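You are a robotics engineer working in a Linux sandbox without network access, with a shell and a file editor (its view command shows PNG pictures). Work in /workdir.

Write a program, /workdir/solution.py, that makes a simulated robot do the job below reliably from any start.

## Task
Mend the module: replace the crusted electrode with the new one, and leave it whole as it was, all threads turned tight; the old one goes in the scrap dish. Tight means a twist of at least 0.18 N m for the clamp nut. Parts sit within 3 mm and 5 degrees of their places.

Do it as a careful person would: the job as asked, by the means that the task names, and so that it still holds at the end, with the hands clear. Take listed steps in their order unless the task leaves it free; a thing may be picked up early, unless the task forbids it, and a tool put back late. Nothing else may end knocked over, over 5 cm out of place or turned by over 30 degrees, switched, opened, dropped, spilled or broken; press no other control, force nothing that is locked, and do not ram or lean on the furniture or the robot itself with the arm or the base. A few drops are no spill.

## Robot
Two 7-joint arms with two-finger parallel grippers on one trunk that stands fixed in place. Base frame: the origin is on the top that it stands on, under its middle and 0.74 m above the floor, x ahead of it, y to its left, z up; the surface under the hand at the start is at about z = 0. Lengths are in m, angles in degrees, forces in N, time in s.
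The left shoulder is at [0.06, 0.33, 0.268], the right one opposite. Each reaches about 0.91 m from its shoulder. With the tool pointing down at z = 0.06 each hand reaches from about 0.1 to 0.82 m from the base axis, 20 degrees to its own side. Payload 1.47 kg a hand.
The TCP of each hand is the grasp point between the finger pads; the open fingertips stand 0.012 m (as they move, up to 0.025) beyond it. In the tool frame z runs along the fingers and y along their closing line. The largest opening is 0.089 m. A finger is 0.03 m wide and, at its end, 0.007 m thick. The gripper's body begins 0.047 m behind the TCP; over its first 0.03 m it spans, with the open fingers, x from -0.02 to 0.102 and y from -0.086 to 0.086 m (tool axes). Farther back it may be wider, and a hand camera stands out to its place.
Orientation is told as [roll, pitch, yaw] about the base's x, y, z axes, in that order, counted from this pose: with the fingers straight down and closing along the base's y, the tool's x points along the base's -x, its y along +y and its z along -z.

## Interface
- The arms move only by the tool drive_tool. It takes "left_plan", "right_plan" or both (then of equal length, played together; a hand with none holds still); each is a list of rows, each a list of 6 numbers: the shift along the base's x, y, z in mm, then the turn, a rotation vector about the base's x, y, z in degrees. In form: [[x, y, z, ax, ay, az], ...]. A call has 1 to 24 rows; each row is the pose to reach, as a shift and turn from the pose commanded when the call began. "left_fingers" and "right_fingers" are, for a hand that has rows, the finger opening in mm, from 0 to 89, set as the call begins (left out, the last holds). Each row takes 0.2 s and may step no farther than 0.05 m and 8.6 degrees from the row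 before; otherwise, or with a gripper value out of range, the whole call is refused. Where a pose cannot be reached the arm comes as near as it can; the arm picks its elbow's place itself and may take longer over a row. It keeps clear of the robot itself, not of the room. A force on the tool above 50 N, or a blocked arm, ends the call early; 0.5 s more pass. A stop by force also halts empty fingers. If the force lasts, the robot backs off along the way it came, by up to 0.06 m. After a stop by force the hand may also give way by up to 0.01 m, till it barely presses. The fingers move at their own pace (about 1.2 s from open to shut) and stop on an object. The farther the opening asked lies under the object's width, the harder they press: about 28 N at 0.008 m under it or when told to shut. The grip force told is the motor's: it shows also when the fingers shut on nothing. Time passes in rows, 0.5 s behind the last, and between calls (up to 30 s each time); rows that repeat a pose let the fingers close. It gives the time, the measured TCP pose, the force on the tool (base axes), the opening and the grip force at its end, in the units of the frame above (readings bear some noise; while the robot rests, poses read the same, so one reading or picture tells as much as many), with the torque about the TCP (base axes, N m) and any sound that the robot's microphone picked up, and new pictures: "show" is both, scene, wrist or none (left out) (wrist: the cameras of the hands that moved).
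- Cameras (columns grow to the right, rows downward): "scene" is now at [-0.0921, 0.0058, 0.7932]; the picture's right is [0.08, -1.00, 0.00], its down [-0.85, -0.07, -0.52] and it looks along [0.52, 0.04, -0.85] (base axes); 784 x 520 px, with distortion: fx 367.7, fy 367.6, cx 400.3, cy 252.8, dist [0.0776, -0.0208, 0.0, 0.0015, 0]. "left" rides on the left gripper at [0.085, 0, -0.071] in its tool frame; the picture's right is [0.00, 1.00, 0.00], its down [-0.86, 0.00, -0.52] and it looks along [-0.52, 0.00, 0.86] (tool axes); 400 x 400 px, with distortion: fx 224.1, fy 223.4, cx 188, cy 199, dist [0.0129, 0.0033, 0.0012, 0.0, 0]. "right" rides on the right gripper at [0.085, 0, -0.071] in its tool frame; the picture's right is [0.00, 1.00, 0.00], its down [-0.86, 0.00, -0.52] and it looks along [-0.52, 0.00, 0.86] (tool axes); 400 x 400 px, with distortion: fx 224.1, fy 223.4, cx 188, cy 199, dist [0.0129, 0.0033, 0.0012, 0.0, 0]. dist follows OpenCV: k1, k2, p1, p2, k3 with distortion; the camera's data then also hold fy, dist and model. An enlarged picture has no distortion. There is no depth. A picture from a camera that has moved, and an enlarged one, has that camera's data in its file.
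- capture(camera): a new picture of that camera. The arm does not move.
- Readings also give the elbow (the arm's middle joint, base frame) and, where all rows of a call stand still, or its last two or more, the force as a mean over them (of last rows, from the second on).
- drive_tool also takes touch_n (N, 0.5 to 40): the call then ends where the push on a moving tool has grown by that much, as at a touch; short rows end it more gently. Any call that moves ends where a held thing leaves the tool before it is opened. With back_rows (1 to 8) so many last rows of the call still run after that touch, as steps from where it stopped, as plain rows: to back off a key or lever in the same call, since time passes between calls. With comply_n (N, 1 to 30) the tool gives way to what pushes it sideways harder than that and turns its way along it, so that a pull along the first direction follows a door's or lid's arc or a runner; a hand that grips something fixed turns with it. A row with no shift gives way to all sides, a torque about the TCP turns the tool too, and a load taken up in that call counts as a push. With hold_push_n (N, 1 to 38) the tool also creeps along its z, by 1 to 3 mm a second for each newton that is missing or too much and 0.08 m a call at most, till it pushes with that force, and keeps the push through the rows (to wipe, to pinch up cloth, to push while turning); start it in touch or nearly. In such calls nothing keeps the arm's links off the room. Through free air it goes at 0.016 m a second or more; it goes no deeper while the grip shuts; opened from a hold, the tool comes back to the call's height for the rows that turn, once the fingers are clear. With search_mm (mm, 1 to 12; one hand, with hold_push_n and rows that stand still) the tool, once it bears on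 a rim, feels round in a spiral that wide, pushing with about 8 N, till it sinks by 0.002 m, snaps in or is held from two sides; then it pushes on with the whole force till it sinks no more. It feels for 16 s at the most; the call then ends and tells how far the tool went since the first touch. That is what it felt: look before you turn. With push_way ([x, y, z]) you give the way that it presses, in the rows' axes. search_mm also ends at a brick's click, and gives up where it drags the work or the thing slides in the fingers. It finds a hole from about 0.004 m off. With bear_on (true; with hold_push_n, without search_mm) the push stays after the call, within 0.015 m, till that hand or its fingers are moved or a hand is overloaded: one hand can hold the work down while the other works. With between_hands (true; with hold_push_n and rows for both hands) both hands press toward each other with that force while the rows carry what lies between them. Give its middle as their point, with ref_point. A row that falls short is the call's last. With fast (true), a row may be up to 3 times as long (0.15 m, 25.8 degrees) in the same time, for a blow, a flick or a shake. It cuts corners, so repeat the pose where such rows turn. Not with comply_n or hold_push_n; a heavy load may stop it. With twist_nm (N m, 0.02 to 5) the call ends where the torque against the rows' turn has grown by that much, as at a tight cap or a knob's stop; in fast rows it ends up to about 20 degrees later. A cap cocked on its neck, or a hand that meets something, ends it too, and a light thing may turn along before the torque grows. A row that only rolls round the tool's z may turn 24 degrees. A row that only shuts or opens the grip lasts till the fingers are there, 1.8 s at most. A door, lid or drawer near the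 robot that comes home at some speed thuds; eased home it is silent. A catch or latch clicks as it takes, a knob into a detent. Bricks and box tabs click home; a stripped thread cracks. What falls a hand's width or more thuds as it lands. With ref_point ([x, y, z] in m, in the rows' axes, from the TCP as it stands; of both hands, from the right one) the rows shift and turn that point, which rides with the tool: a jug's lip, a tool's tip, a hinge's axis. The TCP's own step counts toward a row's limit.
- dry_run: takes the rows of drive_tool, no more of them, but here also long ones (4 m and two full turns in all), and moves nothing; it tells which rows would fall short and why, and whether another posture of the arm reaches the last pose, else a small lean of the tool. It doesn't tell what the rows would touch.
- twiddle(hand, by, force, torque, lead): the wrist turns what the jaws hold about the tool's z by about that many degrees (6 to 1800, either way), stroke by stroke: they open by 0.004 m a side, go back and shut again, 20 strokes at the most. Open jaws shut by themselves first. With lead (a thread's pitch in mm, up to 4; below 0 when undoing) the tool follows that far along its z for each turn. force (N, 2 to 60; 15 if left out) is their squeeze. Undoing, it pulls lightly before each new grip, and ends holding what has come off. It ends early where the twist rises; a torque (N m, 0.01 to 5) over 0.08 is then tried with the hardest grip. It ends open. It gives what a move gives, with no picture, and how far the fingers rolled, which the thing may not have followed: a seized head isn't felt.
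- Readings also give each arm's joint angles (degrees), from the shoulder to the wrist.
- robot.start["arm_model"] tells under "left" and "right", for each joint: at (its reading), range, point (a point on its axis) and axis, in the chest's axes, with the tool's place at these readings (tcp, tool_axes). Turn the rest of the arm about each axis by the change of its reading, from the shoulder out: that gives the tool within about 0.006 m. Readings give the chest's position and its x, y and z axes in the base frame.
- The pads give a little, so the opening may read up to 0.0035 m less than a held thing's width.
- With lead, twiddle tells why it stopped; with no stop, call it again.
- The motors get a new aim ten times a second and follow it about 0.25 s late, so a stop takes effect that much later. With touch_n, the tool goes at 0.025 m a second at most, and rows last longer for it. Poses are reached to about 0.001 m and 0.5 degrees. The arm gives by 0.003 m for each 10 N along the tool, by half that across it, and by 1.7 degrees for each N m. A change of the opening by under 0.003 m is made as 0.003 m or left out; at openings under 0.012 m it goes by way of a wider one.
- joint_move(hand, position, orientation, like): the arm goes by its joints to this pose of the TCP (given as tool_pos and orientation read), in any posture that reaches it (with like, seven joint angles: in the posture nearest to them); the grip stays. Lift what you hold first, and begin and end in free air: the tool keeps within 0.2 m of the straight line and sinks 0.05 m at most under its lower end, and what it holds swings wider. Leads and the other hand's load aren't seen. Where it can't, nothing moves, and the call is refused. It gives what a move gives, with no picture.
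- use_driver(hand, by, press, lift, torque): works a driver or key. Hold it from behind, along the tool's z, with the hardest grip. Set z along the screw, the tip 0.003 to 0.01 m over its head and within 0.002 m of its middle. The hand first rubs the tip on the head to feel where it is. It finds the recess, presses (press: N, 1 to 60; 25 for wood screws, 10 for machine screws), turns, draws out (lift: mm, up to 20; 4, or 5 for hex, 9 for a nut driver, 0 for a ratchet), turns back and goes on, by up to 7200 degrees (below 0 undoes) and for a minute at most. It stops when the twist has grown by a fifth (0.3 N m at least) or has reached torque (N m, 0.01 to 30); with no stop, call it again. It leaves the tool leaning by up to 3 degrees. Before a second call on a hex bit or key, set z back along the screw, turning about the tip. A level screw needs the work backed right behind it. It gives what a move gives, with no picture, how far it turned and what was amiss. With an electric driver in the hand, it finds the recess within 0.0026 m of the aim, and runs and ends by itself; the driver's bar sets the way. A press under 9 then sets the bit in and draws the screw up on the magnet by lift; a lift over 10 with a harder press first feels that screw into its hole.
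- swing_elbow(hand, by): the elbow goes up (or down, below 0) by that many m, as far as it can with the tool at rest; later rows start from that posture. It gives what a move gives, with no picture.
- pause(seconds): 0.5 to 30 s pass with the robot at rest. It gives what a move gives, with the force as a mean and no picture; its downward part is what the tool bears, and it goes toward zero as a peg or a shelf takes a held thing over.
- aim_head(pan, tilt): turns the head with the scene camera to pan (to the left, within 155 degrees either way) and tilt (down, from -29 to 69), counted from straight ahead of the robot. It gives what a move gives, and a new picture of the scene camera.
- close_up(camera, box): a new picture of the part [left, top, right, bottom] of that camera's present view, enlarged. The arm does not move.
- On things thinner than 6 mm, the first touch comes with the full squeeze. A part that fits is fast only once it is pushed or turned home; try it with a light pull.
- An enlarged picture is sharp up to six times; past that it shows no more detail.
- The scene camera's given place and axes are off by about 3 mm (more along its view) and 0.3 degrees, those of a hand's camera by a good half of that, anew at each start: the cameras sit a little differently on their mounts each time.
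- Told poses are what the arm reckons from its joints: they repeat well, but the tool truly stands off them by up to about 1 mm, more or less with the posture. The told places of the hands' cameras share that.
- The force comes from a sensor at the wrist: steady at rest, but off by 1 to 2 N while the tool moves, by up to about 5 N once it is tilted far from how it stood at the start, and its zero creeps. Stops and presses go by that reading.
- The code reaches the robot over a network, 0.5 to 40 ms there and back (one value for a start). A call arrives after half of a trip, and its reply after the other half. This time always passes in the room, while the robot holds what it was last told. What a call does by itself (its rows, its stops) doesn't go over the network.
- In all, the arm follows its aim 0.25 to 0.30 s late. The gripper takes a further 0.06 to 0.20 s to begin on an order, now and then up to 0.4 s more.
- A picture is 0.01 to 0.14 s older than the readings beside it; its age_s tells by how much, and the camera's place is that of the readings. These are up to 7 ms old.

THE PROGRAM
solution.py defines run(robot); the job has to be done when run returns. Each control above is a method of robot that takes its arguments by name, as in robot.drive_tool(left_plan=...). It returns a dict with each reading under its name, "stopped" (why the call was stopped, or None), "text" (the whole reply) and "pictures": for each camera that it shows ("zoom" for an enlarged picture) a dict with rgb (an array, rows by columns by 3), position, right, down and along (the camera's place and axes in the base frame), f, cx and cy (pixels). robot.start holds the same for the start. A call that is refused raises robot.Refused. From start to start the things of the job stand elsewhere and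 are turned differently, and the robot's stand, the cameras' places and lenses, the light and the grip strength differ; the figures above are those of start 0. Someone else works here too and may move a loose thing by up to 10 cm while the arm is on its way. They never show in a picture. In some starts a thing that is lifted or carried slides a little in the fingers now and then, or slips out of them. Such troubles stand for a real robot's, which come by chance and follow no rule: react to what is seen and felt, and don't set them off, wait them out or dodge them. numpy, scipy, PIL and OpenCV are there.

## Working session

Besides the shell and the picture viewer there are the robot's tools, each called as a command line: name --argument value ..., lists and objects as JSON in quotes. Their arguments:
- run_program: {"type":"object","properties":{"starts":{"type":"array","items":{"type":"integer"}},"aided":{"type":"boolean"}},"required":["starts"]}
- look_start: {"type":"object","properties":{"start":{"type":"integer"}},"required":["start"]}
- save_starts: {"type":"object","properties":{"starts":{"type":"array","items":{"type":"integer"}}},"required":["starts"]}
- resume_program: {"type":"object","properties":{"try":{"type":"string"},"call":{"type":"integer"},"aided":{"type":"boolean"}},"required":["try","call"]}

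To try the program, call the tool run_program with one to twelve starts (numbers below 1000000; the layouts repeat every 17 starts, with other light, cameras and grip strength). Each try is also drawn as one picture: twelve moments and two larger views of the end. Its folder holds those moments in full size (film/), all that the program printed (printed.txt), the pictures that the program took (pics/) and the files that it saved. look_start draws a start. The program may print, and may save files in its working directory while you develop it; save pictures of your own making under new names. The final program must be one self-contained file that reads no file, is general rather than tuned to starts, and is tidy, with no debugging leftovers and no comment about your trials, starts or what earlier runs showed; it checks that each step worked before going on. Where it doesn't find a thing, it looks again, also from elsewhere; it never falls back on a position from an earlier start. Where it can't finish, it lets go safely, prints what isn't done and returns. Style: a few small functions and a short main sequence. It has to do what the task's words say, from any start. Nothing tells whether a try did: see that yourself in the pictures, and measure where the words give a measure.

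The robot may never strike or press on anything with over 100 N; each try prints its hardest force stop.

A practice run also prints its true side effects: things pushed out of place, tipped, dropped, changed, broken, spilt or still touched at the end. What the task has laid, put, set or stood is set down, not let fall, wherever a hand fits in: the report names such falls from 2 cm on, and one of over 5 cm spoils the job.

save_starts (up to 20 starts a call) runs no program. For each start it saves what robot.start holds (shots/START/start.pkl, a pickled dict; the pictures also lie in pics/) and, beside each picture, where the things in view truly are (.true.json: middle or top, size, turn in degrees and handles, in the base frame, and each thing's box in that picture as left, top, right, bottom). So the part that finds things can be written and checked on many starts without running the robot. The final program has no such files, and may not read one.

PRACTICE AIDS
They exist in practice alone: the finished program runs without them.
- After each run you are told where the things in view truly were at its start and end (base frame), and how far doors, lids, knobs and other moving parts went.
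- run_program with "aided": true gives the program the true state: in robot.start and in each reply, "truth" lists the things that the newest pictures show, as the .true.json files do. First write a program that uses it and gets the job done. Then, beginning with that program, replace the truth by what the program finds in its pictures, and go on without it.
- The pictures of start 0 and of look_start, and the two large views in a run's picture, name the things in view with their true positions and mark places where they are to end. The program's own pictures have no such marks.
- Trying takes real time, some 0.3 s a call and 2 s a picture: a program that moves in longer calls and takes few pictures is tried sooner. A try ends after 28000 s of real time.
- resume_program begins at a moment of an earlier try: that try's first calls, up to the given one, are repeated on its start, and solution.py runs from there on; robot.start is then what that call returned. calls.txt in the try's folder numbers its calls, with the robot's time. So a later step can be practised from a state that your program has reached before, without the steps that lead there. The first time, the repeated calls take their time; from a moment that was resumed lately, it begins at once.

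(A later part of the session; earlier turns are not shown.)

```bash
cd /workdir; cat src/e_job.py
```

```text
# ---------------------------------------------------------------- finding things

SURE, LIKELY = 0.8, 0.45  # shares of an outline that must be found


def aim_head(bench, pan):
    return View(bench.robot.aim_head(pan=pan, tilt=62)["pictures"]["scene"])


def sightings(bench, view, part, centre, radius):
    """Where a part may stand in a view, best first, leaving out the places of the other things."""
    taken = bench.things([part])
    return [(share, pose) for share, pose in find(view, bench.marks_of(part), centre, radius)
            if share > LIKELY and not (cdist([pose[:2, 3]], taken[:, :2]) < 0.014).any()]


def hunt(bench, part, views=()):
    """Search the whole bench for a part: in the views given, then with the head and the hands turned."""
    def more_views():
        yield views
        for pan in (0, 45, -45, 100, -100):
            for arm in bench.arms:
                travel(bench, arm, arm.within_reach(at(z=-0.04) @ arm.home @ at(yaw=pan)))
            yield [aim_head(bench, pan), *(arm.look() for arm in bench.arms)]

    for batch in more_views():
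        hits = [hit for view in batch for hit in sightings(bench, view, part, BenchMap.CENTRE, 0.68)]
        log("hunt", part.name, ["%.2f %.3f %.3f" % (s, *p[:2, 3]) for s, p in sorted(hits, key=lambda h: -h[0])[:6]])  # DEV
        if hits and max(share for share, _ in hits) > (0.7 if part is bench.new else LIKELY):
            return relocate(part, max(hits, key=lambda hit: hit[0])[1])
    raise Setback(f"the {part.name} is nowhere to be seen")


def relocate(part, pose):
    """Note a part's new pose; all parts look alike from both ends, so it keeps its direction."""
    reversed_ = part.pose is not None and abs(wrap(yaw_of(pose) - yaw_of(part.pose))) > 90
    part.pose = pose @ at(yaw=180 * reversed_)


def survey(bench):
    """Raise the hands out of the way, find everything and choose the arm for the work."""
    for arm in bench.arms:
        arm.lift(0.43 - arm.pose[2, 3], 0.04)
    for arm in bench.arms:
        arm.swing(arm.solve(arm.home))
    views = [aim_head(bench, 0), *(arm.look() for arm in bench.arms)]
    hunt(bench, bench.module, views)
    stand = find_leaflet(views[0], bench.module.pose[:3, 3])
    bench.parts += [] if stand is None else [make_leaflet(stand)]
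    hunt(bench, bench.dish, views)
    hunt(bench, bench.new, views)
    known = np.concatenate([bench.things(), bench.stands[bench.stands[:, 2] < 0.3], *(arm.at_home for arm in bench.arms)])
    bench.map = BenchMap(views[0], known, [bench.module.pose, bench.dish.pose, at(0.13, 0.13), at(0.13, -0.13)])
    bench.worker = max(bench.arms, key=lambda arm: merit(bench, arm))
    log("worker", bench.worker.side)  # DEV


def locate(bench, arm, part):
    """Find a part again with the hand's camera; someone may have moved it."""
    view, part = arm.look(), bench.module if part.seated else part
    pose, found, _ = fit([view], bench.marks_of(part), part.pose)
    hits = [(found.mean(), pose)]
    if found.mean() < SURE:
        hits += sightings(bench, view, part, part.pose[:3, 3], 0.13)
    share, pose = max(hits, key=lambda hit: hit[0])
    log("locate", part.name, found.round(2), round(share, 2), change(part.pose, pose), against_truth(part, pose))  # DEV
    if share > LIKELY:
        relocate(part, pose)
    else:
        hunt(bench, part)
    return view


def look_over(bench, arm, part, choose):
    """Hover over the tool pose that `choose` gives, and follow the part until that pose stays put."""
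    for _ in range(5):
        goal = choose()
        travel(bench, arm, hover(arm, goal))
        here = arm.pose
        view = locate(bench, arm, part)
        error = difference(goal, choose())
        if apart(here, arm.pose) < 0.002 and np.linalg.norm(error[:3]) < 0.02 and np.linalg.norm(error[3:]) < 20:
            return view
    raise Setback(f"the {part.name} is not where it is looked for")


def look_at_module(bench, arm):
    """Find the module with the hand crosswise over it, so that what it holds hides little."""
    spots = [at(z=0.19, yaw=yaw) @ DOWN @ at(-0.075) for yaw in (90, 270)]
    return look_over(bench, arm, bench.module, lambda: best_pose(
        bench, arm, [hover(arm, bench.module.pose @ spot) for spot in spots], [bench.module])[0])


def calibrate(bench):
    """Learn how the worker's camera really sits, from views of the module with the wrist turned."""
    arm, module, views = bench.worker, bench.module, []
    low, _, high = stroke_range(bench, arm, bench.cover)
    for z, yaw in zip((0.26, 0.205, 0.26, 0.205), np.linspace(low, high, 4)):
        travel(bench, arm, arm.within_reach(at(*module.pose[:2, 3], z, yaw) @ DOWN))
        views.append(arm.look())
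    pose, found, correction = fit(views, bench.marks_of(module), module.pose, mount=MOUNT, spans=WIDE)
    log("calibrate", found.round(2), change(np.eye(4), correction), against_truth(module, pose))  # DEV
    if found.mean() < 0.6:
        hunt(bench, module)
        raise Setback("the views of the module do not agree")
    module.pose, arm.correction = pose, arm.correction @ correction


def find_direction(bench):
    """The open module's ends differ only by the colours of the electrodes."""
    view, module = look_at_module(bench, bench.worker), bench.module
    fits = [fit([view], bench.marks_of(module), module.pose @ at(yaw=yaw)) for yaw in (0, 180)]
    log("direction", [found.round(2) for _, found, _ in fits])  # DEV
    if fits[1][1].mean() > fits[0][1].mean():
        for electrode in (bench.old, bench.new, *bench.others):
            electrode.seat = at(-2 * electrode.seat[0, 3]) @ electrode.seat


# ---------------------------------------------------------------- taking and placing

def lower_to(arm, goal):
    """Go to a pose among things, slowly enough to stop at a touch."""
    if arm.move(goal, 0.005, touch_n=6) or np.linalg.norm((arm.pose - goal)[:3, 3]) > 0.004:
        arm.mishaps.append(goal)
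        raise Setback(f"the {arm.side} hand touched something on its way down")


def close_on(arm, part, squeeze=0.012):
    """Shut the fingers on a part and make sure that it is between them."""
    arm.fingers(part.width - squeeze)
    part.round or log("gap", part.name, arm.read("finger_gap"), arm.read("grasp_force"), arm.read("contact_force"))  # DEV
    if not part.width - 0.004 < arm.read("finger_gap") < part.width + 0.002:
        raise Setback(f"the fingers missed the {part.name}")


def see_hold(arm, view, freedom=SLIDING):
    """Note how the held part lies in the fingers in a view."""
    pose, found, _ = fit([view], arm.load.marks, view.tool @ arm.hold, freedom, spans=WIDE[2 * (freedom is ON_BENCH):])
    log("hold", arm.load.name, found.round(2), change(arm.hold, np.linalg.inv(view.tool) @ pose), held(arm))  # DEV
    if found.mean() > 0.4:
        arm.hold = np.linalg.inv(view.tool) @ pose


def pick_up(arm, part, pose):
    """With the fingers shut on a part that stands at a pose: note how it lies in them, and draw it up."""
    part.pose, part.seated = pose, False
    x, _, z = (np.linalg.inv(arm.pose) @ pose)[:3, 3]
    yaw = yaw_of(arm.pose) + (0 if part.round else 90 * round((yaw_of(pose) - yaw_of(arm.pose)) / 90))
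    arm.load, arm.hold = part, np.linalg.inv(arm.pose) @ at(*apply(arm.pose, [x, 0, z]), yaw)
    see_hold(arm, arm.look(), ON_BENCH)
    rise(arm)


def take(bench, arm, part, leaning=False):
    def best_grip():
        poses = [bench.pose_of(part) @ grip for grip in grips(part, leaning)]
        return best_pose(bench, arm, poses, [bench.module if part.seated else part], part.grip_z)[0]

    arm.fingers(part.width + 0.03)
    look_over(bench, arm, part, best_grip)
    grip, back = np.linalg.inv(bench.pose_of(part)) @ best_grip(), at(z=part.grip_z - part.height - 0.04)
    lower_to(arm, bench.pose_of(part) @ grip @ back)
    locate(bench, arm, part)
    if apart(arm.pose, bench.pose_of(part) @ grip @ back) > 0.015:
        raise Setback(f"the {part.name} has moved")
    arm.move(bench.pose_of(part) @ grip @ back)
    lower_to(arm, bench.pose_of(part) @ grip)
    arm.settle(bench.pose_of(part) @ grip)
    log("at grip", change(bench.pose_of(part) @ grip, arm.pose))  # DEV
    close_on(arm, part)
    pick_up(arm, part, bench.pose_of(part))


def let_go(arm):
    part, arm.load = arm.load, None
    part.pose = at(*(arm.pose @ arm.hold)[:2, 3], part.pose[2, 3], yaw_of(arm.pose @ arm.hold))
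    arm.fingers(part.width + 0.012)


def rise(arm):
    """Draw the hand up, straight at first, until it is clear of the loose parts."""
    if arm.pose[2, 3] < CLEAR_Z + arm.hang - 0.005:
        arm.lift(0.025, 0.008)
        arm.move(hover(arm, arm.pose), 0.015)


def set_down(bench, arm, place):
    """Lower what the hand holds until it stands at a place, and let go."""
    goal = place @ np.linalg.inv(arm.hold)
    travel(bench, arm, hover(arm, goal))
    arm.move(at(z=0.07) @ goal, 0.005, touch_n=6) or arm.move(at(z=0.012) @ goal, 0.005, touch_n=4)
    touched = arm.move(at(z=-0.008) @ goal, 0.002, touch_n=3)
    log("set_down", arm.load.name, bool(touched), change(goal, arm.pose))  # DEV
    if not touched or arm.pose[2, 3] > goal[2, 3] + 0.018:
        bench.map.rule_out(place)
        raise Setback(f"the {arm.load.name} finds no rest there")
    arm.load.pose = place
    let_go(arm)
    rise(arm)


def park(bench, arm, taker):
    set_down(bench, arm, free_place(bench, arm, taker, arm.load, arm.hold)[0])


def fetch(bench, arm, part):
    """Take a part afresh, from straight above; if it stands too awkwardly for that, move it first."""
    for holder in bench.arms:
        if holder.load:
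            park(bench, holder, arm)
    if not part.seated and ease_over(bench, arm, part, part.pose, []) < 0.008:
        poses = [part.pose @ grip for grip in grips(part, leaning=True)]
        helper = max(bench.arms, key=lambda each: best_pose(bench, each, poses, [part], part.grip_z)[1] + 0.003 * (each is arm))
        take(bench, helper, part, leaning=True)
        park(bench, helper, arm)
    take(bench, arm, part)


def rock(arm, radius):
    """Press lightly while circling and swaying, so that a held part finds its way in."""
    phase = np.arange(1, 25) * np.pi / 24
    circle = radius * np.sin(phase)[:, None] * np.c_[np.cos(6 * phase), np.sin(6 * phase)]
    arm.drive(np.c_[circle, np.zeros((24, 3)), 400 * radius * np.sin(4 * phase)], hold_push_n=4)


def hook_on(arm, goal):
    """Bring one end of the cover down over the module's plate first, then level it."""
    tilted = goal @ arm.hold @ at(0.0012, pitch=1.5) @ np.linalg.inv(arm.hold)
    arm.move(at(z=0.014) @ tilted, 0.005, touch_n=4) or arm.move(at(z=-0.003) @ tilted, 0.002, touch_n=3)
    sway = np.outer(0.0015 * np.sin(np.arange(1, 13) * np.pi / 6), (goal @ arm.hold)[:3, 1])
    arm.drive(np.c_[sway, np.zeros((12, 3))], hold_push_n=4)
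    arm.shift(difference(tilted, goal) * [1, 1, 0, 1, 1, 1], 0.0005, 0.2, hold_push_n=4)


def work_in(arm, goal):
    """Lower a held part into its seat, feeling for it if it catches; True once it is down."""
    def down():
        log("work_in", arm.load.name, change(goal, arm.pose), arm.read("contact_force"))  # DEV
        return arm.pose[2, 3] < goal[2, 3] + 0.0017

    if arm.load.name == "cover":
        hook_on(arm, goal)
    else:
        arm.move(at(z=-0.003) @ goal, 0.002, touch_n=3)
    for radius in (0.0012, 0.002, 0.0028):
        if down():
            return True
        rock(arm, radius)
    if not down():
        arm.drive(np.zeros((3, 6)), hold_push_n=5, search_mm=3)
    return down()


def insert(bench, arm, part, entry):
    """Put the held part into the module; it begins to go in at `entry` over where it comes to rest."""
    see_hold(arm, look_at_module(bench, arm))
    turns = range(0, 360, 30) if part.round else (0, 180) if part is bench.new else (0,)
    goal, _ = best_pose(bench, arm, [bench.module.pose @ part.seat @ at(yaw=yaw) @ np.linalg.inv(arm.hold)
                                     for yaw in turns], [bench.module])
    travel(bench, arm, hover(arm, goal))
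    lower_to(arm, at(z=max(entry + 0.004, 0.03)) @ goal)
    if part is not bench.cover:
        arm.settle(at(z=entry + 0.003) @ goal)
    if not work_in(arm, goal):
        raise Setback(f"the {part.name} does not go in")
    let_go(arm)
    part.seated = True
    rise(arm)


# ---------------------------------------------------------------- the nuts

OPEN, SOFT, HARD = 0.008, 0.006, 0.018  # finger openings over and under a nut's width


def straddle(bench, arm, nut, sense):
    """Bring the open fingers round a nut, the wrist's axis on its stud, ready to turn it.

    `sense` is 1 for undoing and -1 for doing up. Gives the yaw at which a stroke begins, and its angle.
    """
    arm.fingers(nut.width + 0.03)
    look_at_module(bench, arm)
    yaws = stroke_range(bench, arm, nut)[::sense]
    if np.ptp(yaws) < 50:
        raise Setback("there is no room to turn the nut")
    pose = bench.pose_of(nut)
    above = at(*pose[:2, 3], pose[2, 3] + 0.05, yaws[1]) @ DOWN
    travel(bench, arm, hover(arm, above))
    lower_to(arm, above)
    views = [arm.look()]
    arm.spin(yaws[0] - yaws[1])
    seen, found, _ = fit(views + [arm.look()], nut.marks, pose, ON_BENCH + [0, 0, 0.003, 0, 0, 0])
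    log("straddle", np.round(yaws), found.round(2), change(pose, seen))  # DEV
    if found[0] < LIKELY:
        raise Setback("the nut is not on its stud")
    bench.module.pose = at(*(seen - pose)[:2, 3]) @ bench.module.pose
    nut.seat[2, 3] = np.clip(seen[2, 3], NUT_DOWN, NUT_FREE)
    arm.fingers(nut.width + OPEN)
    lower_to(arm, stroke_start(bench, nut, yaws[0]))
    arm.settle(stroke_start(bench, nut, yaws[0]))
    return yaws[0], yaws[2] - yaws[0]


def stroke_start(bench, nut, yaw):
    return at(*bench.pose_of(nut)[:3, 3], yaw) @ grips(nut)[0]


def turn_nut(bench, arm, nut, stroke, squeeze, **options):
    """Grip a nut and turn it through a stroke, following its thread; gives the angle if it stopped early."""
    close_on(arm, nut, squeeze)
    height = np.clip(nut.seat[2, 3] + PITCH * stroke / 360, NUT_DOWN, NUT_FREE)
    stopped = arm.spin(stroke, 0 if "hold_push_n" in options else height - nut.seat[2, 3], **options)
    nut.seat[2, 3] = height
    log("stroke", change(stroke_start(bench, nut, yaw_of(arm.pose)), arm.pose), "%.1f" % (1000 * (height - NUT_DOWN)), arm.read("contact_force"), twist(arm), stopped and stopped[:40])  # DEV
    return stopped


def wind_back(bench, arm, nut, yaw, stroke):
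    """Let go of a nut and return to the beginning of the stroke; gives the angle that it took."""
    turned = stroke / 2 + wrap(yaw_of(arm.pose) - yaw - stroke / 2)
    arm.fingers(nut.width + OPEN)
    arm.spin(-turned)
    if np.linalg.norm(difference(arm.pose, stroke_start(bench, nut, yaw))[:3]) > 0.0009:
        arm.settle(stroke_start(bench, nut, yaw))
    return turned


def unscrew(bench, arm, nut):
    """Turn a nut off its stud, stroke by stroke, and lift it."""
    yaw, stroke = straddle(bench, arm, nut, 1)
    for count in range(int(3600 / stroke)):
        at_top = nut.seat[2, 3] >= NUT_FREE
        turn_nut(bench, arm, nut, stroke, HARD if at_top or not count else SOFT)
        if at_top:
            start = arm.pose
            if not arm.lift(0.004, 0.001, touch_n=2.5):
                return pick_up(arm, nut, arm.pose @ np.linalg.inv(grips(nut)[0]))
            log("tug", count, arm.read("contact_force"))  # DEV
            arm.move(start)
        wind_back(bench, arm, nut, yaw, stroke)
    raise Setback("the nut does not come off")


def twist(arm):
    return arm.read("wrist_torque")[2]


def run_down(bench, arm, nut):
    """Turn a nut that sits on the start of its thread down to the bar."""
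    yaw, stroke = straddle(bench, arm, nut, -1)
    turned, expected = 0, 360 * (nut.seat[2, 3] - NUT_DOWN) / PITCH
    while turned < expected + 1100:
        stopped = turn_nut(bench, arm, nut, stroke, SOFT, twist_nm=0.1, **({"hold_push_n": 3} if turned < 300 else {}))
        turned -= wind_back(bench, arm, nut, yaw, stroke)
        if stopped and turned > expected - 700:
            log("down", turned, expected)  # DEV
            nut.seat[2, 3] = NUT_DOWN
            return
        if stopped:
            break
    raise Setback("the nut does not run down its thread")


def tighten(arm, nut):
    """Turn a nut that is down, a little at a time, until it is tight."""
    rest = twist(arm)
    close_on(arm, nut, HARD)
    for _ in range(25):
        arm.spin(-2)
        if twist(arm) - rest > TIGHT:
            log("tight", _, twist(arm), rest, arm.read("contact_force"))  # DEV
            arm.fingers(nut.width + OPEN)
            return rise(arm)
    raise Setback("the nut does not get tight")


# ---------------------------------------------------------------- the job

def take_off(bench, part):
    arm = bench.worker
    if part.seated:
        (unscrew if part.round else take)(bench, arm, part)
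    if arm.load:
        park(bench, arm, arm)


def scrap(bench, part):
    def spots(arm):
        return [bench.dish.pose @ at(x, y, 0.004, yaw) @ np.linalg.inv(arm.hold if arm.load else np.linalg.inv(grips(part)[0]))
                for x, y in ((0, 0), (0.012, 0), (-0.012, 0)) for yaw in range(0, 360, 45)]

    if part.seated:
        fetch(bench, bench.worker, part)
    arm = max(bench.arms, key=lambda each: best_pose(bench, each, spots(each), [bench.dish])[1] + 0.025 * bool(each.load))
    if not arm.load:
        fetch(bench, arm, part)
    look_over(bench, arm, bench.dish, lambda: best_pose(bench, arm, spots(arm), [bench.dish])[0] @ at(-0.04))
    set_down(bench, arm, best_pose(bench, arm, spots(arm), [bench.dish])[0] @ arm.hold)


def put_on(bench, part, entry):
    fetch(bench, bench.worker, part)
    insert(bench, bench.worker, part, entry)


def do_up(bench, nut):
    run_down(bench, bench.worker, nut)
    tighten(bench.worker, nut)


def withdraw(bench):
    for arm in bench.arms:
        travel(bench, arm, arm.home)


def back_off(bench):
    """After a setback, get the hands clear of what they were at."""
    for arm in bench.arms:
        if not arm.load:
            arm.fingers(min(0.089, arm.read("finger_gap") + 0.01))
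        rise(arm)


def attempt(bench, step, *arguments):
    """Do a step; after a setback, get clear and try it again."""
    for tries_left in range(3, -1, -1):
        try:
            return step(bench, *arguments)
        except Setback as setback:
            log("SETBACK", setback)  # DEV
            back_off(bench)
            if not tries_left:
                raise


def run(robot):
    bench = Bench(robot)
    watch(bench)  # DEV
    steps = [("find the parts", survey), ("measure the module", calibrate),
             ("take the cover off", take_off, bench.cover),
             *(("take a nut off", take_off, nut) for nut in bench.nuts),
             ("take the bar off", take_off, bench.bar), ("find the crusted electrode", find_direction),
             ("scrap the crusted electrode", scrap, bench.old), ("fit the new electrode", put_on, bench.new, 0.022),
             ("put the bar on", put_on, bench.bar, 0.023),
             *(step for nut in bench.nuts for step in (("put a nut on", put_on, nut, 0.005), ("tighten it", do_up, nut))),
             ("put the cover on", put_on, bench.cover, 0.008), ("draw the hands back", withdraw)]
    for done, (name, *step) in enumerate(steps):
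        log("==", name)  # DEV
        try:
            attempt(bench, *step)
        except Setback as setback:
            print(f"Stopped because {setback}. Not done:", ", ".join(step[0] for step in steps[done:]))
            return
```

```bash
cd /workdir; cat dev/build.py dev/devlog.py dev/f1.py dev/drops.py dev/lib2.py dev/ed.py dev/data.py dev/t8.py; diff /tmp/src_v2/a_base.py src/a_base.py | head -150; nproc; free -g
```

```text
import sys,re
src='\n\n'.join(open(f'/workdir/src/{n}.py').read().strip('\n')+'\n' for n in ('a_base','b_vision','c_arm','d_plan','e_job'))
if 'final' in sys.argv: src=''.join(l for l in src.splitlines(True) if not l.rstrip().endswith('# DEV'))
else: src+='\n'+open('/workdir/dev/devlog.py').read()
open('/workdir/solution.py','w').write(src); compile(src,'s','exec'); print(len(src.splitlines()),'lines')
_B=[]
def watch(b):
    _B.append(b); np.set_printoptions(suppress=True,linewidth=200); 
    try: np.set_printoptions(legacy='1.25')
    except Exception: pass
    cap=b.robot.capture
def log(*a):
    t=_B[0].readings.get('time',0) if _B else 0
    with open('log.txt','a') as f: print('%6.1f'%t,*a,file=f)
    if a[0] in ('SETBACK',): print('%6.1f'%t,*a)
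def change(a,b):
    d=difference(a,b); return '(%.1f %.1f %.1f | %.1f %.1f %.1f)'%tuple(d*np.repeat([1000,1],3))
def held(arm):
    p=min(grips(arm.load,True)+grips(arm.load),key=lambda g: np.linalg.norm(difference(np.linalg.inv(g),arm.hold)*np.repeat([1000,1],3)))
    return change(np.linalg.inv(p),arm.hold)
_N={'module':'electrode module','cover':'electrode cover','nut':'clamp nut','bar':'clamp bar','dish':'scrap dish'}
def against_truth(part,pose):
    T=_B[0].readings.get('truth') or []
    T=[t for t in (T['things'] if isinstance(T,dict) else T) if t['name']==_N.get(part.name,part.name) and 'centre' in t]
    if not T: return ''
    t=min(T,key=lambda t:np.linalg.norm(np.array(t['centre'][:2])-pose[:2,3]))
    return 'truth err %.1f %.1f yaw %.1f z %.3f tilt %s'%(*(1000*(pose[:2,3]-t['centre'][:2])),wrap(yaw_of(pose)-t['yaw'],180),t['centre'][2],t['tilt'])
def after_slip(arm,part):
    log('slip',part.name,'at',(arm.pose@arm.hold)[:3,3].round(3))
    arm.robot.pause(seconds=1.5); T=[]
    for cam in (arm.side,'scene'):
        t=arm.robot.capture(camera=cam).get('truth') or []; T+=t['things'] if isinstance(t,dict) else t
    for t in T:
        if t['name']==_N.get(part.name,part.name): log('   truth',{k:t[k] for k in ('centre','yaw','tilt') if k in t})
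from lib2 import *
def make(n): return {'cover':make_cover,'bar':make_bar,'nut':lambda:make_nut(0),'crusted electrode':lambda:make_electrode(n,0,RED,BROWN),'new electrode':lambda:make_electrode(n,0,RED)}[n]()
def case(r):
    part=make(r['name']); V=[View(p,r['corr'],T,hand_outlines(g)) for p,T,g in r['views']]
    mod=make_module(); others=[moved(r['module'],mod.shape)]
    P=[None,make_cover(),make_bar(),make_dish(),make_nut(0),make_nut(0),make('new electrode'),make('new electrode')]
    idx={0:1,1:4,2:5,3:2,4:6,5:7}[r['i']]
    for k in range(1,8):
        if k!=idx and not r['seated'][k] and r['poses'][k] is not None and k!=1: others.append(moved(r['poses'][k],P[k].shape))
    if len(r['poses'])>8: others.append(moved(r['poses'][8],make_leaflet(None).shape))
    if idx==4: others.append(moved(r['module']@at(.088,z=.111),P[4].shape))
    return part,V,np.concatenate(others)
def search(part,V,taken,r):
    hits=[]
    for v in V:
        for way in part.ways:
            for z,c,rad in [(0,r['release'],.3)]+([(.045,r['module'],.13),(.1,r['module'],.13)] if 'hi' in sys.argv else []):
                hits+=find(v,part.marks,part.resting(way),np.r_[c[:2,3],z],rad)
    free=lambda p:(cdist([apply(p,part.corners).mean(0)],taken[:,:3])).min()>0.011
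    hits=sorted([h for h in hits if free(h[1])],key=lambda h:-h[0])
    keep=[]
    for s,p in hits:
        if not any(matches(p,q,.004,10) for q in keep): keep.append(p)
    out=[]
    for p in keep[:14]:
        q,s,_=fit(V,part.marks,p,TUMBLED,spans=WIDE); 
        if free(q): out.append((np.sort(s)[-2:].mean(),q,s))
    return sorted(out,key=lambda h:-h[0])
if __name__=='__main__':
  ims=[]
  for r in drops():
    t=r['t']
    if not t or t['centre'][2]<0 or sys.argv[1] not in r['name'] and sys.argv[1]!='all': continue
    t0=time.time(); part,V,taken=case(r); out=search(part,V,taken,r)
    c=lambda p:(lambda k:(k.min(0)+k.max(0))/2)(apply(p,part.corners))
    ok=[np.linalg.norm(c(p)-t['centre'])<.005 and abs(tilt_of(p)-t['tilt']%(180 if r['name']=='bar' else 360))<12 for s,p,_ in out]
    line=f"{r['id']} {r['name'][:7]:7s} tilt {t['tilt']:3d} z {t['centre'][2]:.3f} d {np.linalg.norm(t['centre'][:2]-r['release'][:2,3]):.2f} nv {len(V)} {'OK ' if ok and ok[0] else 'BAD'}"
    if out: s,p,ss=out[0]; line+=f" {s:.2f} {ss.round(2)} err {np.round(1000*(c(p)-t['centre']))} tilt {tilt_of(p):.0f} next-wrong {max([o[0] for o,k in zip(out,ok) if not k]+[0]):.2f} right {max([o[0] for o,k in zip(out,ok) if k]+[0]):.2f}"
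    print(line,'%.0fs'%(time.time()-t0),flush=True)
    if not(ok and ok[0]):
        for v in V:
            im=show(v); out and draw(im,v,part.marks,out[0][1]); cv2.circle(im,v.project(np.array(t['centre'])).astype(int),3,(255,0,255)); cv2.putText(im,r['id'],(3,15),0,.5,(255,0,255)); ims.append(im[:330])
  ims and save(ims[:16],4)
import pickle,glob,numpy as np
def drops():
    out=[]
    for f in sorted(glob.glob('/workdir/runs/022_start*/drops.pkl')):
        for i,r in enumerate(pickle.load(open(f,'rb'))): r['id']=f.split('start')[1][:3]+'.%d'%i; r['i']=i; out.append(r)
    return out
import sys,time,pickle; sys.path.insert(0,'/workdir/dev')
from drops import *
from vt import load
def log(*a): pass
exec(''.join(open(f'/workdir/src/{n}.py').read() for n in ('a_base','b_vision','c_arm')))
np.set_printoptions(suppress=True,precision=3,linewidth=200)
def tool_of(p):
    A=np.array([p['right'],p['down'],p['along']]).T; C=frame(p['position'],A)
    M=frame([.085,0,-.071],np.array([[0,1,0],[-.857,0,-.515],[-.515,0,.857]]).T); return C@np.linalg.inv(M)
def show(v):
    return np.ascontiguousarray((np.clip(np.nan_to_num(v.rgb,nan=0)*.7+np.isnan(v.rgb)*[.3,0,.3],0,1)*255).astype(np.uint8))
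def draw(im,v,marks,pose,col=(0,255,0)):
    for c,_ in marks:
        if not faces_away(v,apply(pose,c)): cv2.polylines(im,[(cv2.convexHull(v.project(apply(pose,c)).astype(np.float32))*16).astype(np.int32)],True,col,1,cv2.LINE_AA,4)
def save(ims,n):
    ims=list(ims)+[0*ims[0]]*(-len(ims)%n); cv2.imwrite('/tmp/m.png',np.vstack([np.hstack(ims[i:i+n]) for i in range(0,len(ims),n)])[...,::-1])
A,B,C,D,J=(f'/workdir/src/{n}.py' for n in ('a_base','b_vision','c_arm','d_plan','e_job'))
def sub(f,a,b):
    s=open(f).read(); assert s.count(a)==1,(f,s.count(a),a); open(f,'w').write(s.replace(a,b))
def between(f,a,b,new):
    s=open(f).read(); i=s.index(a); j=s.index(b,i+1) if b else len(s); open(f,'w').write(s[:i]+new+s[j:])
import glob,pickle,json,numpy as np
from vt import load
def truth(layout):
    t={}
    for s in (layout,layout+17):
        for f in glob.glob(f'/workdir/shots/{s}/pics/*.true.json'):
            for x in json.load(open(f))['things']:
                if 'centre' in x: t.setdefault(x['name'],x)
    extra={4:(.189,.37,-36),9:(.18,.341,-168),10:(.01,-.149,4),11:(.25,.305,123),5:(.221,.503,-107),8:(.336,.394,-100),1:(.609,-.346,44),2:(.518,.438,-36)}
    if 'new electrode' not in t and layout in extra: e=extra[layout]; t['new electrode']=dict(centre=[e[0],e[1],.023],yaw=e[2])
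    return t
def surveys():
    out=[]
    for f in sorted(glob.glob('/workdir/runs/009_start*/survey.pkl')):
        d=pickle.load(open(f,'rb')); out.append((int(f.split('start')[1].split('/')[0]),d))
    for f in sorted(glob.glob('/workdir/runs/014_start*/pics/00[1-9]_scene.png')):
        out.append((int(f.split('start')[1].split('/')[0]),{'scene':load(f)}))
    return sorted(out,key=lambda x:x[0]%17)
"""offline: whole sequence on all layouts"""
from t6 import *
S={s%17:(s,d) for s,d in surveys()}
def hold(b,a,p,T):
    setq(a,a.solve(T)); p.pose=b.pose_of(p); p.seated=False; a.load,a.hold=p,np.linalg.inv(T)@p.pose; H=hover(a,T); setq(a,a.solve(H)); return apart(H,T)
def put(b,a,t):
    p=a.load; src=p.pose; p.pose=free_place(b,a,t,p,a.hold)[0]; a.load=None; return ' %s %.2f'%(p.name[:3],apart(src,p.pose))
ims=[]
for L in map(int,sys.argv[1:]) if sys.argv[1:] else range(17):
    t0=time.time(); b=setup(*S[L]); m=b.map
    me=[merit(b,a) for a in b.arms]; w=b.worker=b.arms[np.argmax(me)]
    line=f'{L:2d} {w.side:5s} merit {me[0]:.3f} {me[1]:.3f} str {[int(np.ptp(stroke_range(b,w,n))) for n in b.nuts]}'
    try:
        for p in (b.cover,*b.nuts,b.bar):
            T,e=best_pose(b,w,[b.pose_of(p)@g for g in grips(p)],[b.module],p.grip_z); sh=hold(b,w,p,T); line+=put(b,w,w)+('(%.3f)'%e if e<.02 else '')+(' SHIFT%.3f'%sh if sh>1e-4 else '')
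        line+=f' | new {ease_over(b,w,b.new,b.new.pose,[]):.3f} dish {[round(float(ease_over(b,a,b.new,b.dish.pose,[b.dish])),3) for a in (w,b.other(w))]}'
        if ease_over(b,w,b.new,b.new.pose,[])<0.008:
            R=[best_pose(b,a,[b.new.pose@g for g in grips(b.new,True)],[b.new],b.new.grip_z) for a in b.arms]
            for a,(T,e) in zip(b.arms,R): line+=f' {a.side} {e:.3f}/{np.degrees(np.arccos(-T[2,2])):.0f}'
            i=int(np.argmax([e+.003*(a is w) for a,(T,e) in zip(b.arms,R)])); hold(b,b.arms[i],b.new,R[i][0]); line+=put(b,b.arms[i],w)
    except Setback as x: line+=' !! '+str(x)
    print(line,'%.0fs'%(time.time()-t0),flush=True)
    im=np.clip(m.rgb*150,0,255); im[m.bench]=im[m.bench]*.7+[0,60,0]; G=level_grid(m.CENTRE,m.RADIUS,m.CELL); wl=m.to_wall(G.reshape(-1,3)).reshape(G.shape[:2])<0; im[wl]=im[wl]*.6+[100,0,0]; im[~m.seen]*=.5; im=im.astype(np.uint8).copy()
    for p in b.parts: im[m.cells(moved(b.pose_of(p),p.shape))]=(255,0,255) if p in (b.cover,b.bar,*b.nuts,b.new) else (255,255,0)
    im=np.ascontiguousarray(im[::-1,::-1][40:320,20:340]); cv2.putText(im,f'{L} {w.side}',(5,20),0,.6,(0,255,255),2); ims.append(im)
ims=ims+[0*ims[0]]*(-len(ims)%6)
cv2.imwrite('/tmp/m.png',np.vstack([np.hstack(ims[i:i+6]) for i in range(0,len(ims),6)])[...,::-1])
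6a7
> from itertools import product
38,42d38
< def nudge(step):
<     """The pose for a shift and a rotation vector (radians)."""
<     return frame(step[:3], Rotation.from_rotvec(step[3:]).as_matrix())
< 
< 
50a47,51
> def tilt_of(pose):
>     """The angle between a pose's z axis and straight up."""
>     return np.degrees(np.arccos(np.clip(pose[2, 2], -1, 1)))
> 
> 
65a67,76
> def displaced(pose, change):
>     """A pose shifted (m) and turned (a rotation vector in degrees) along the base axes."""
>     return frame(pose[:3, 3] + change[:3], Rotation.from_rotvec(change[3:], degrees=True).as_matrix() @ pose[:3, :3])
> 
> 
> def matches(one, other, distance, angle):
>     change = difference(one, other)
>     return np.linalg.norm(change[:3]) < distance and np.linalg.norm(change[3:]) < angle
> 
> 
71a83
>     """A flat face that looks up; with its points reversed it looks down."""
93c105
< GREEN, BLUE, ANY_EDGE = (-1, 1, 0), (-1, 0, 1), None
---
> GREEN, BLUE, BROWN, ANY_EDGE = (-1, 1, 0), (-1, 0, 1), (1, 0, -1), None
94a107
> STUDS = (-0.088, 0.088)  # their places along the module
98a112,115
> # The ways in which a part can lie, from upright to upside down.
> UPRIGHT, ON_SIDE, UPSIDE_DOWN = at(), at(yaw=-90) @ at(pitch=90) @ at(yaw=90), at(pitch=180)
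> ON_END = at(pitch=90)
> 
104,106c121,122
<     marks: list  # what a camera sees of it: (corners of a convex solid, cue)
<     width: float = 0.0  # between the fingers
<     grip_z: float = 0.0  # height of the TCP over its foot when it is held
---
>     marks: list  # what a camera sees of it: (corners of a convex solid or of a face, cue)
>     knob: np.ndarray = None  # corners of the box that the fingers may take
108c124
<     pose: np.ndarray = None
---
>     ways: tuple = (UPRIGHT,)
111c127,128
<     sink: float = 0.0
---
>     pose: np.ndarray = None  # when it is not seated
>     lost: bool = False  # then the pose is where it was last known to be
114,115c131,141
<     def height(self):
<         return (self.shape[:, 2] + 0.7 * self.shape[:, 3]).max()
---
>     def corners(self):
>         return np.concatenate([corners for corners, _ in self.marks])
> 
>     def resting(self, way):
>         """Its pose when it lies in some way on the origin, with its first mark over that."""
>         middle = apply(way, self.marks[0][0]).mean(0)
>         return at(*-middle[:2], -apply(way, self.corners)[:, 2].min()) @ way
> 
>     def width(self, hold):
>         """Its width between the fingers, given its pose in the tool's frame."""
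>         return np.ptp(self.knob, axis=0)[np.argmax(np.abs(hold[1, :3]))]
119,120c145,146
<     shape = np.r_[balls(box(0.24, 0.11, 0, 0.045)), balls(box(0.19, 0.04, 0.045, 0.122))]
<     return Part("module", shape, [(box(0.214, 0.0498, 0.045, 0.051), DARK)])
---
>     solids = [box(0.24, 0.11, 0, 0.045), box(0.2, 0.04, 0.045, 0.099), *(box(0, 0, 0.1, 0.122, x) for x in STUDS)]
>     return Part("module", np.concatenate([balls(solid) for solid in solids]), [(box(0.214, 0.0498, 0.045, 0.051), DARK)])
124,126c150,152
<     hood, handle, mouth = box(0.22, 0.056, 0, 0.092), box(0.0475, 0.0138, 0.092, 0.11), box(0.215, 0.051, 0, 0)
<     return Part("cover", balls(np.r_[hood, handle]), [(handle, DARK), (hood, ANY_EDGE), (mouth, ANY_EDGE)],
<                 0.014, 0.119, at(z=0.046), seated=True)
---
>     hood, handle = box(0.22, 0.056, 0, 0.092), box(0.0475, 0.0138, 0.092, 0.11)
>     return Part("cover", np.r_[balls(hood), balls(handle)], [(handle, DARK), (hood, ANY_EDGE)],
>                 box(0.0475, 0.014, 0.094, 0.11), at(z=0.046), (UPRIGHT, ON_SIDE), seated=True)
130,131c156,159
<     return Part("nut", balls(disc(0.028, 0.008)), [(disc(0.0182, 0.016), YELLOW)], 0.0276, 0.0265,
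<                 at(x, z=NUT_DOWN), seated=True, round=True)
---
>     ring = np.r_[disc(0.0276, 0.004), disc(0.0276, 0.016)]
>     marks = [(disc(0.0182, 0.016), YELLOW), (disc(0.0182, 0)[::-1], YELLOW), (ring, DARK)]
>     return Part("nut", balls(disc(0.028, 0.008)), marks, box(0.0276, 0.0276, 0.0015, 0.016),
>                 at(x, z=NUT_DOWN), (UPRIGHT, ON_SIDE, UPSIDE_DOWN), seated=True, round=True)
135,137c163,165
<     holes = [(disc(0.0072, 0.012, x), DARK) for x in (-0.088, 0.088)]
<     return Part("bar", balls(box(0.2, 0.02, 0, 0.012)), holes + [(box(0.2, 0.02, 0.012, 0.012), ANY_EDGE)],
<                 0.02, 0.026, at(z=0.099), seated=True)
---
>     body = box(0.2, 0.02, 0, 0.012)
>     return Part("bar", balls(body), [(body, ANY_EDGE)] + [(disc(0.0072, 0.012, x), DARK) for x in STUDS],
>                 box(0.2, 0.02, 0.001, 0.012), at(z=0.099), (UPRIGHT, ON_SIDE), seated=True)
140,142c168,171
< def make_electrode(name, cue, x, seated=True):
<     return Part(name, balls(box(0.022, 0.026, 0, 0.046)), [(box(0.0221, 0.026, 0.04, 0.046), cue)],
<                 0.026, 0.048, at(x, z=0.053), seated=seated)
---
> def make_electrode(name, x, cap, body=ANY_EDGE, seated=True):
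>     marks = [(box(0.0221, 0.026, 0.04, 0.046), cap), (box(0.0221, 0.026, 0, 0.046), body)]
>     return Part(name, balls(marks[1][0]), marks, box(0.022, 0.026, 0.023, 0.046), at(x, z=0.053),
>                 (UPRIGHT, ON_SIDE, ON_END, UPSIDE_DOWN), seated)
2
               total        used        free      shared  buff/cache   available
Mem:               3           0           3           0           0           3
Swap:              0           0           0
```

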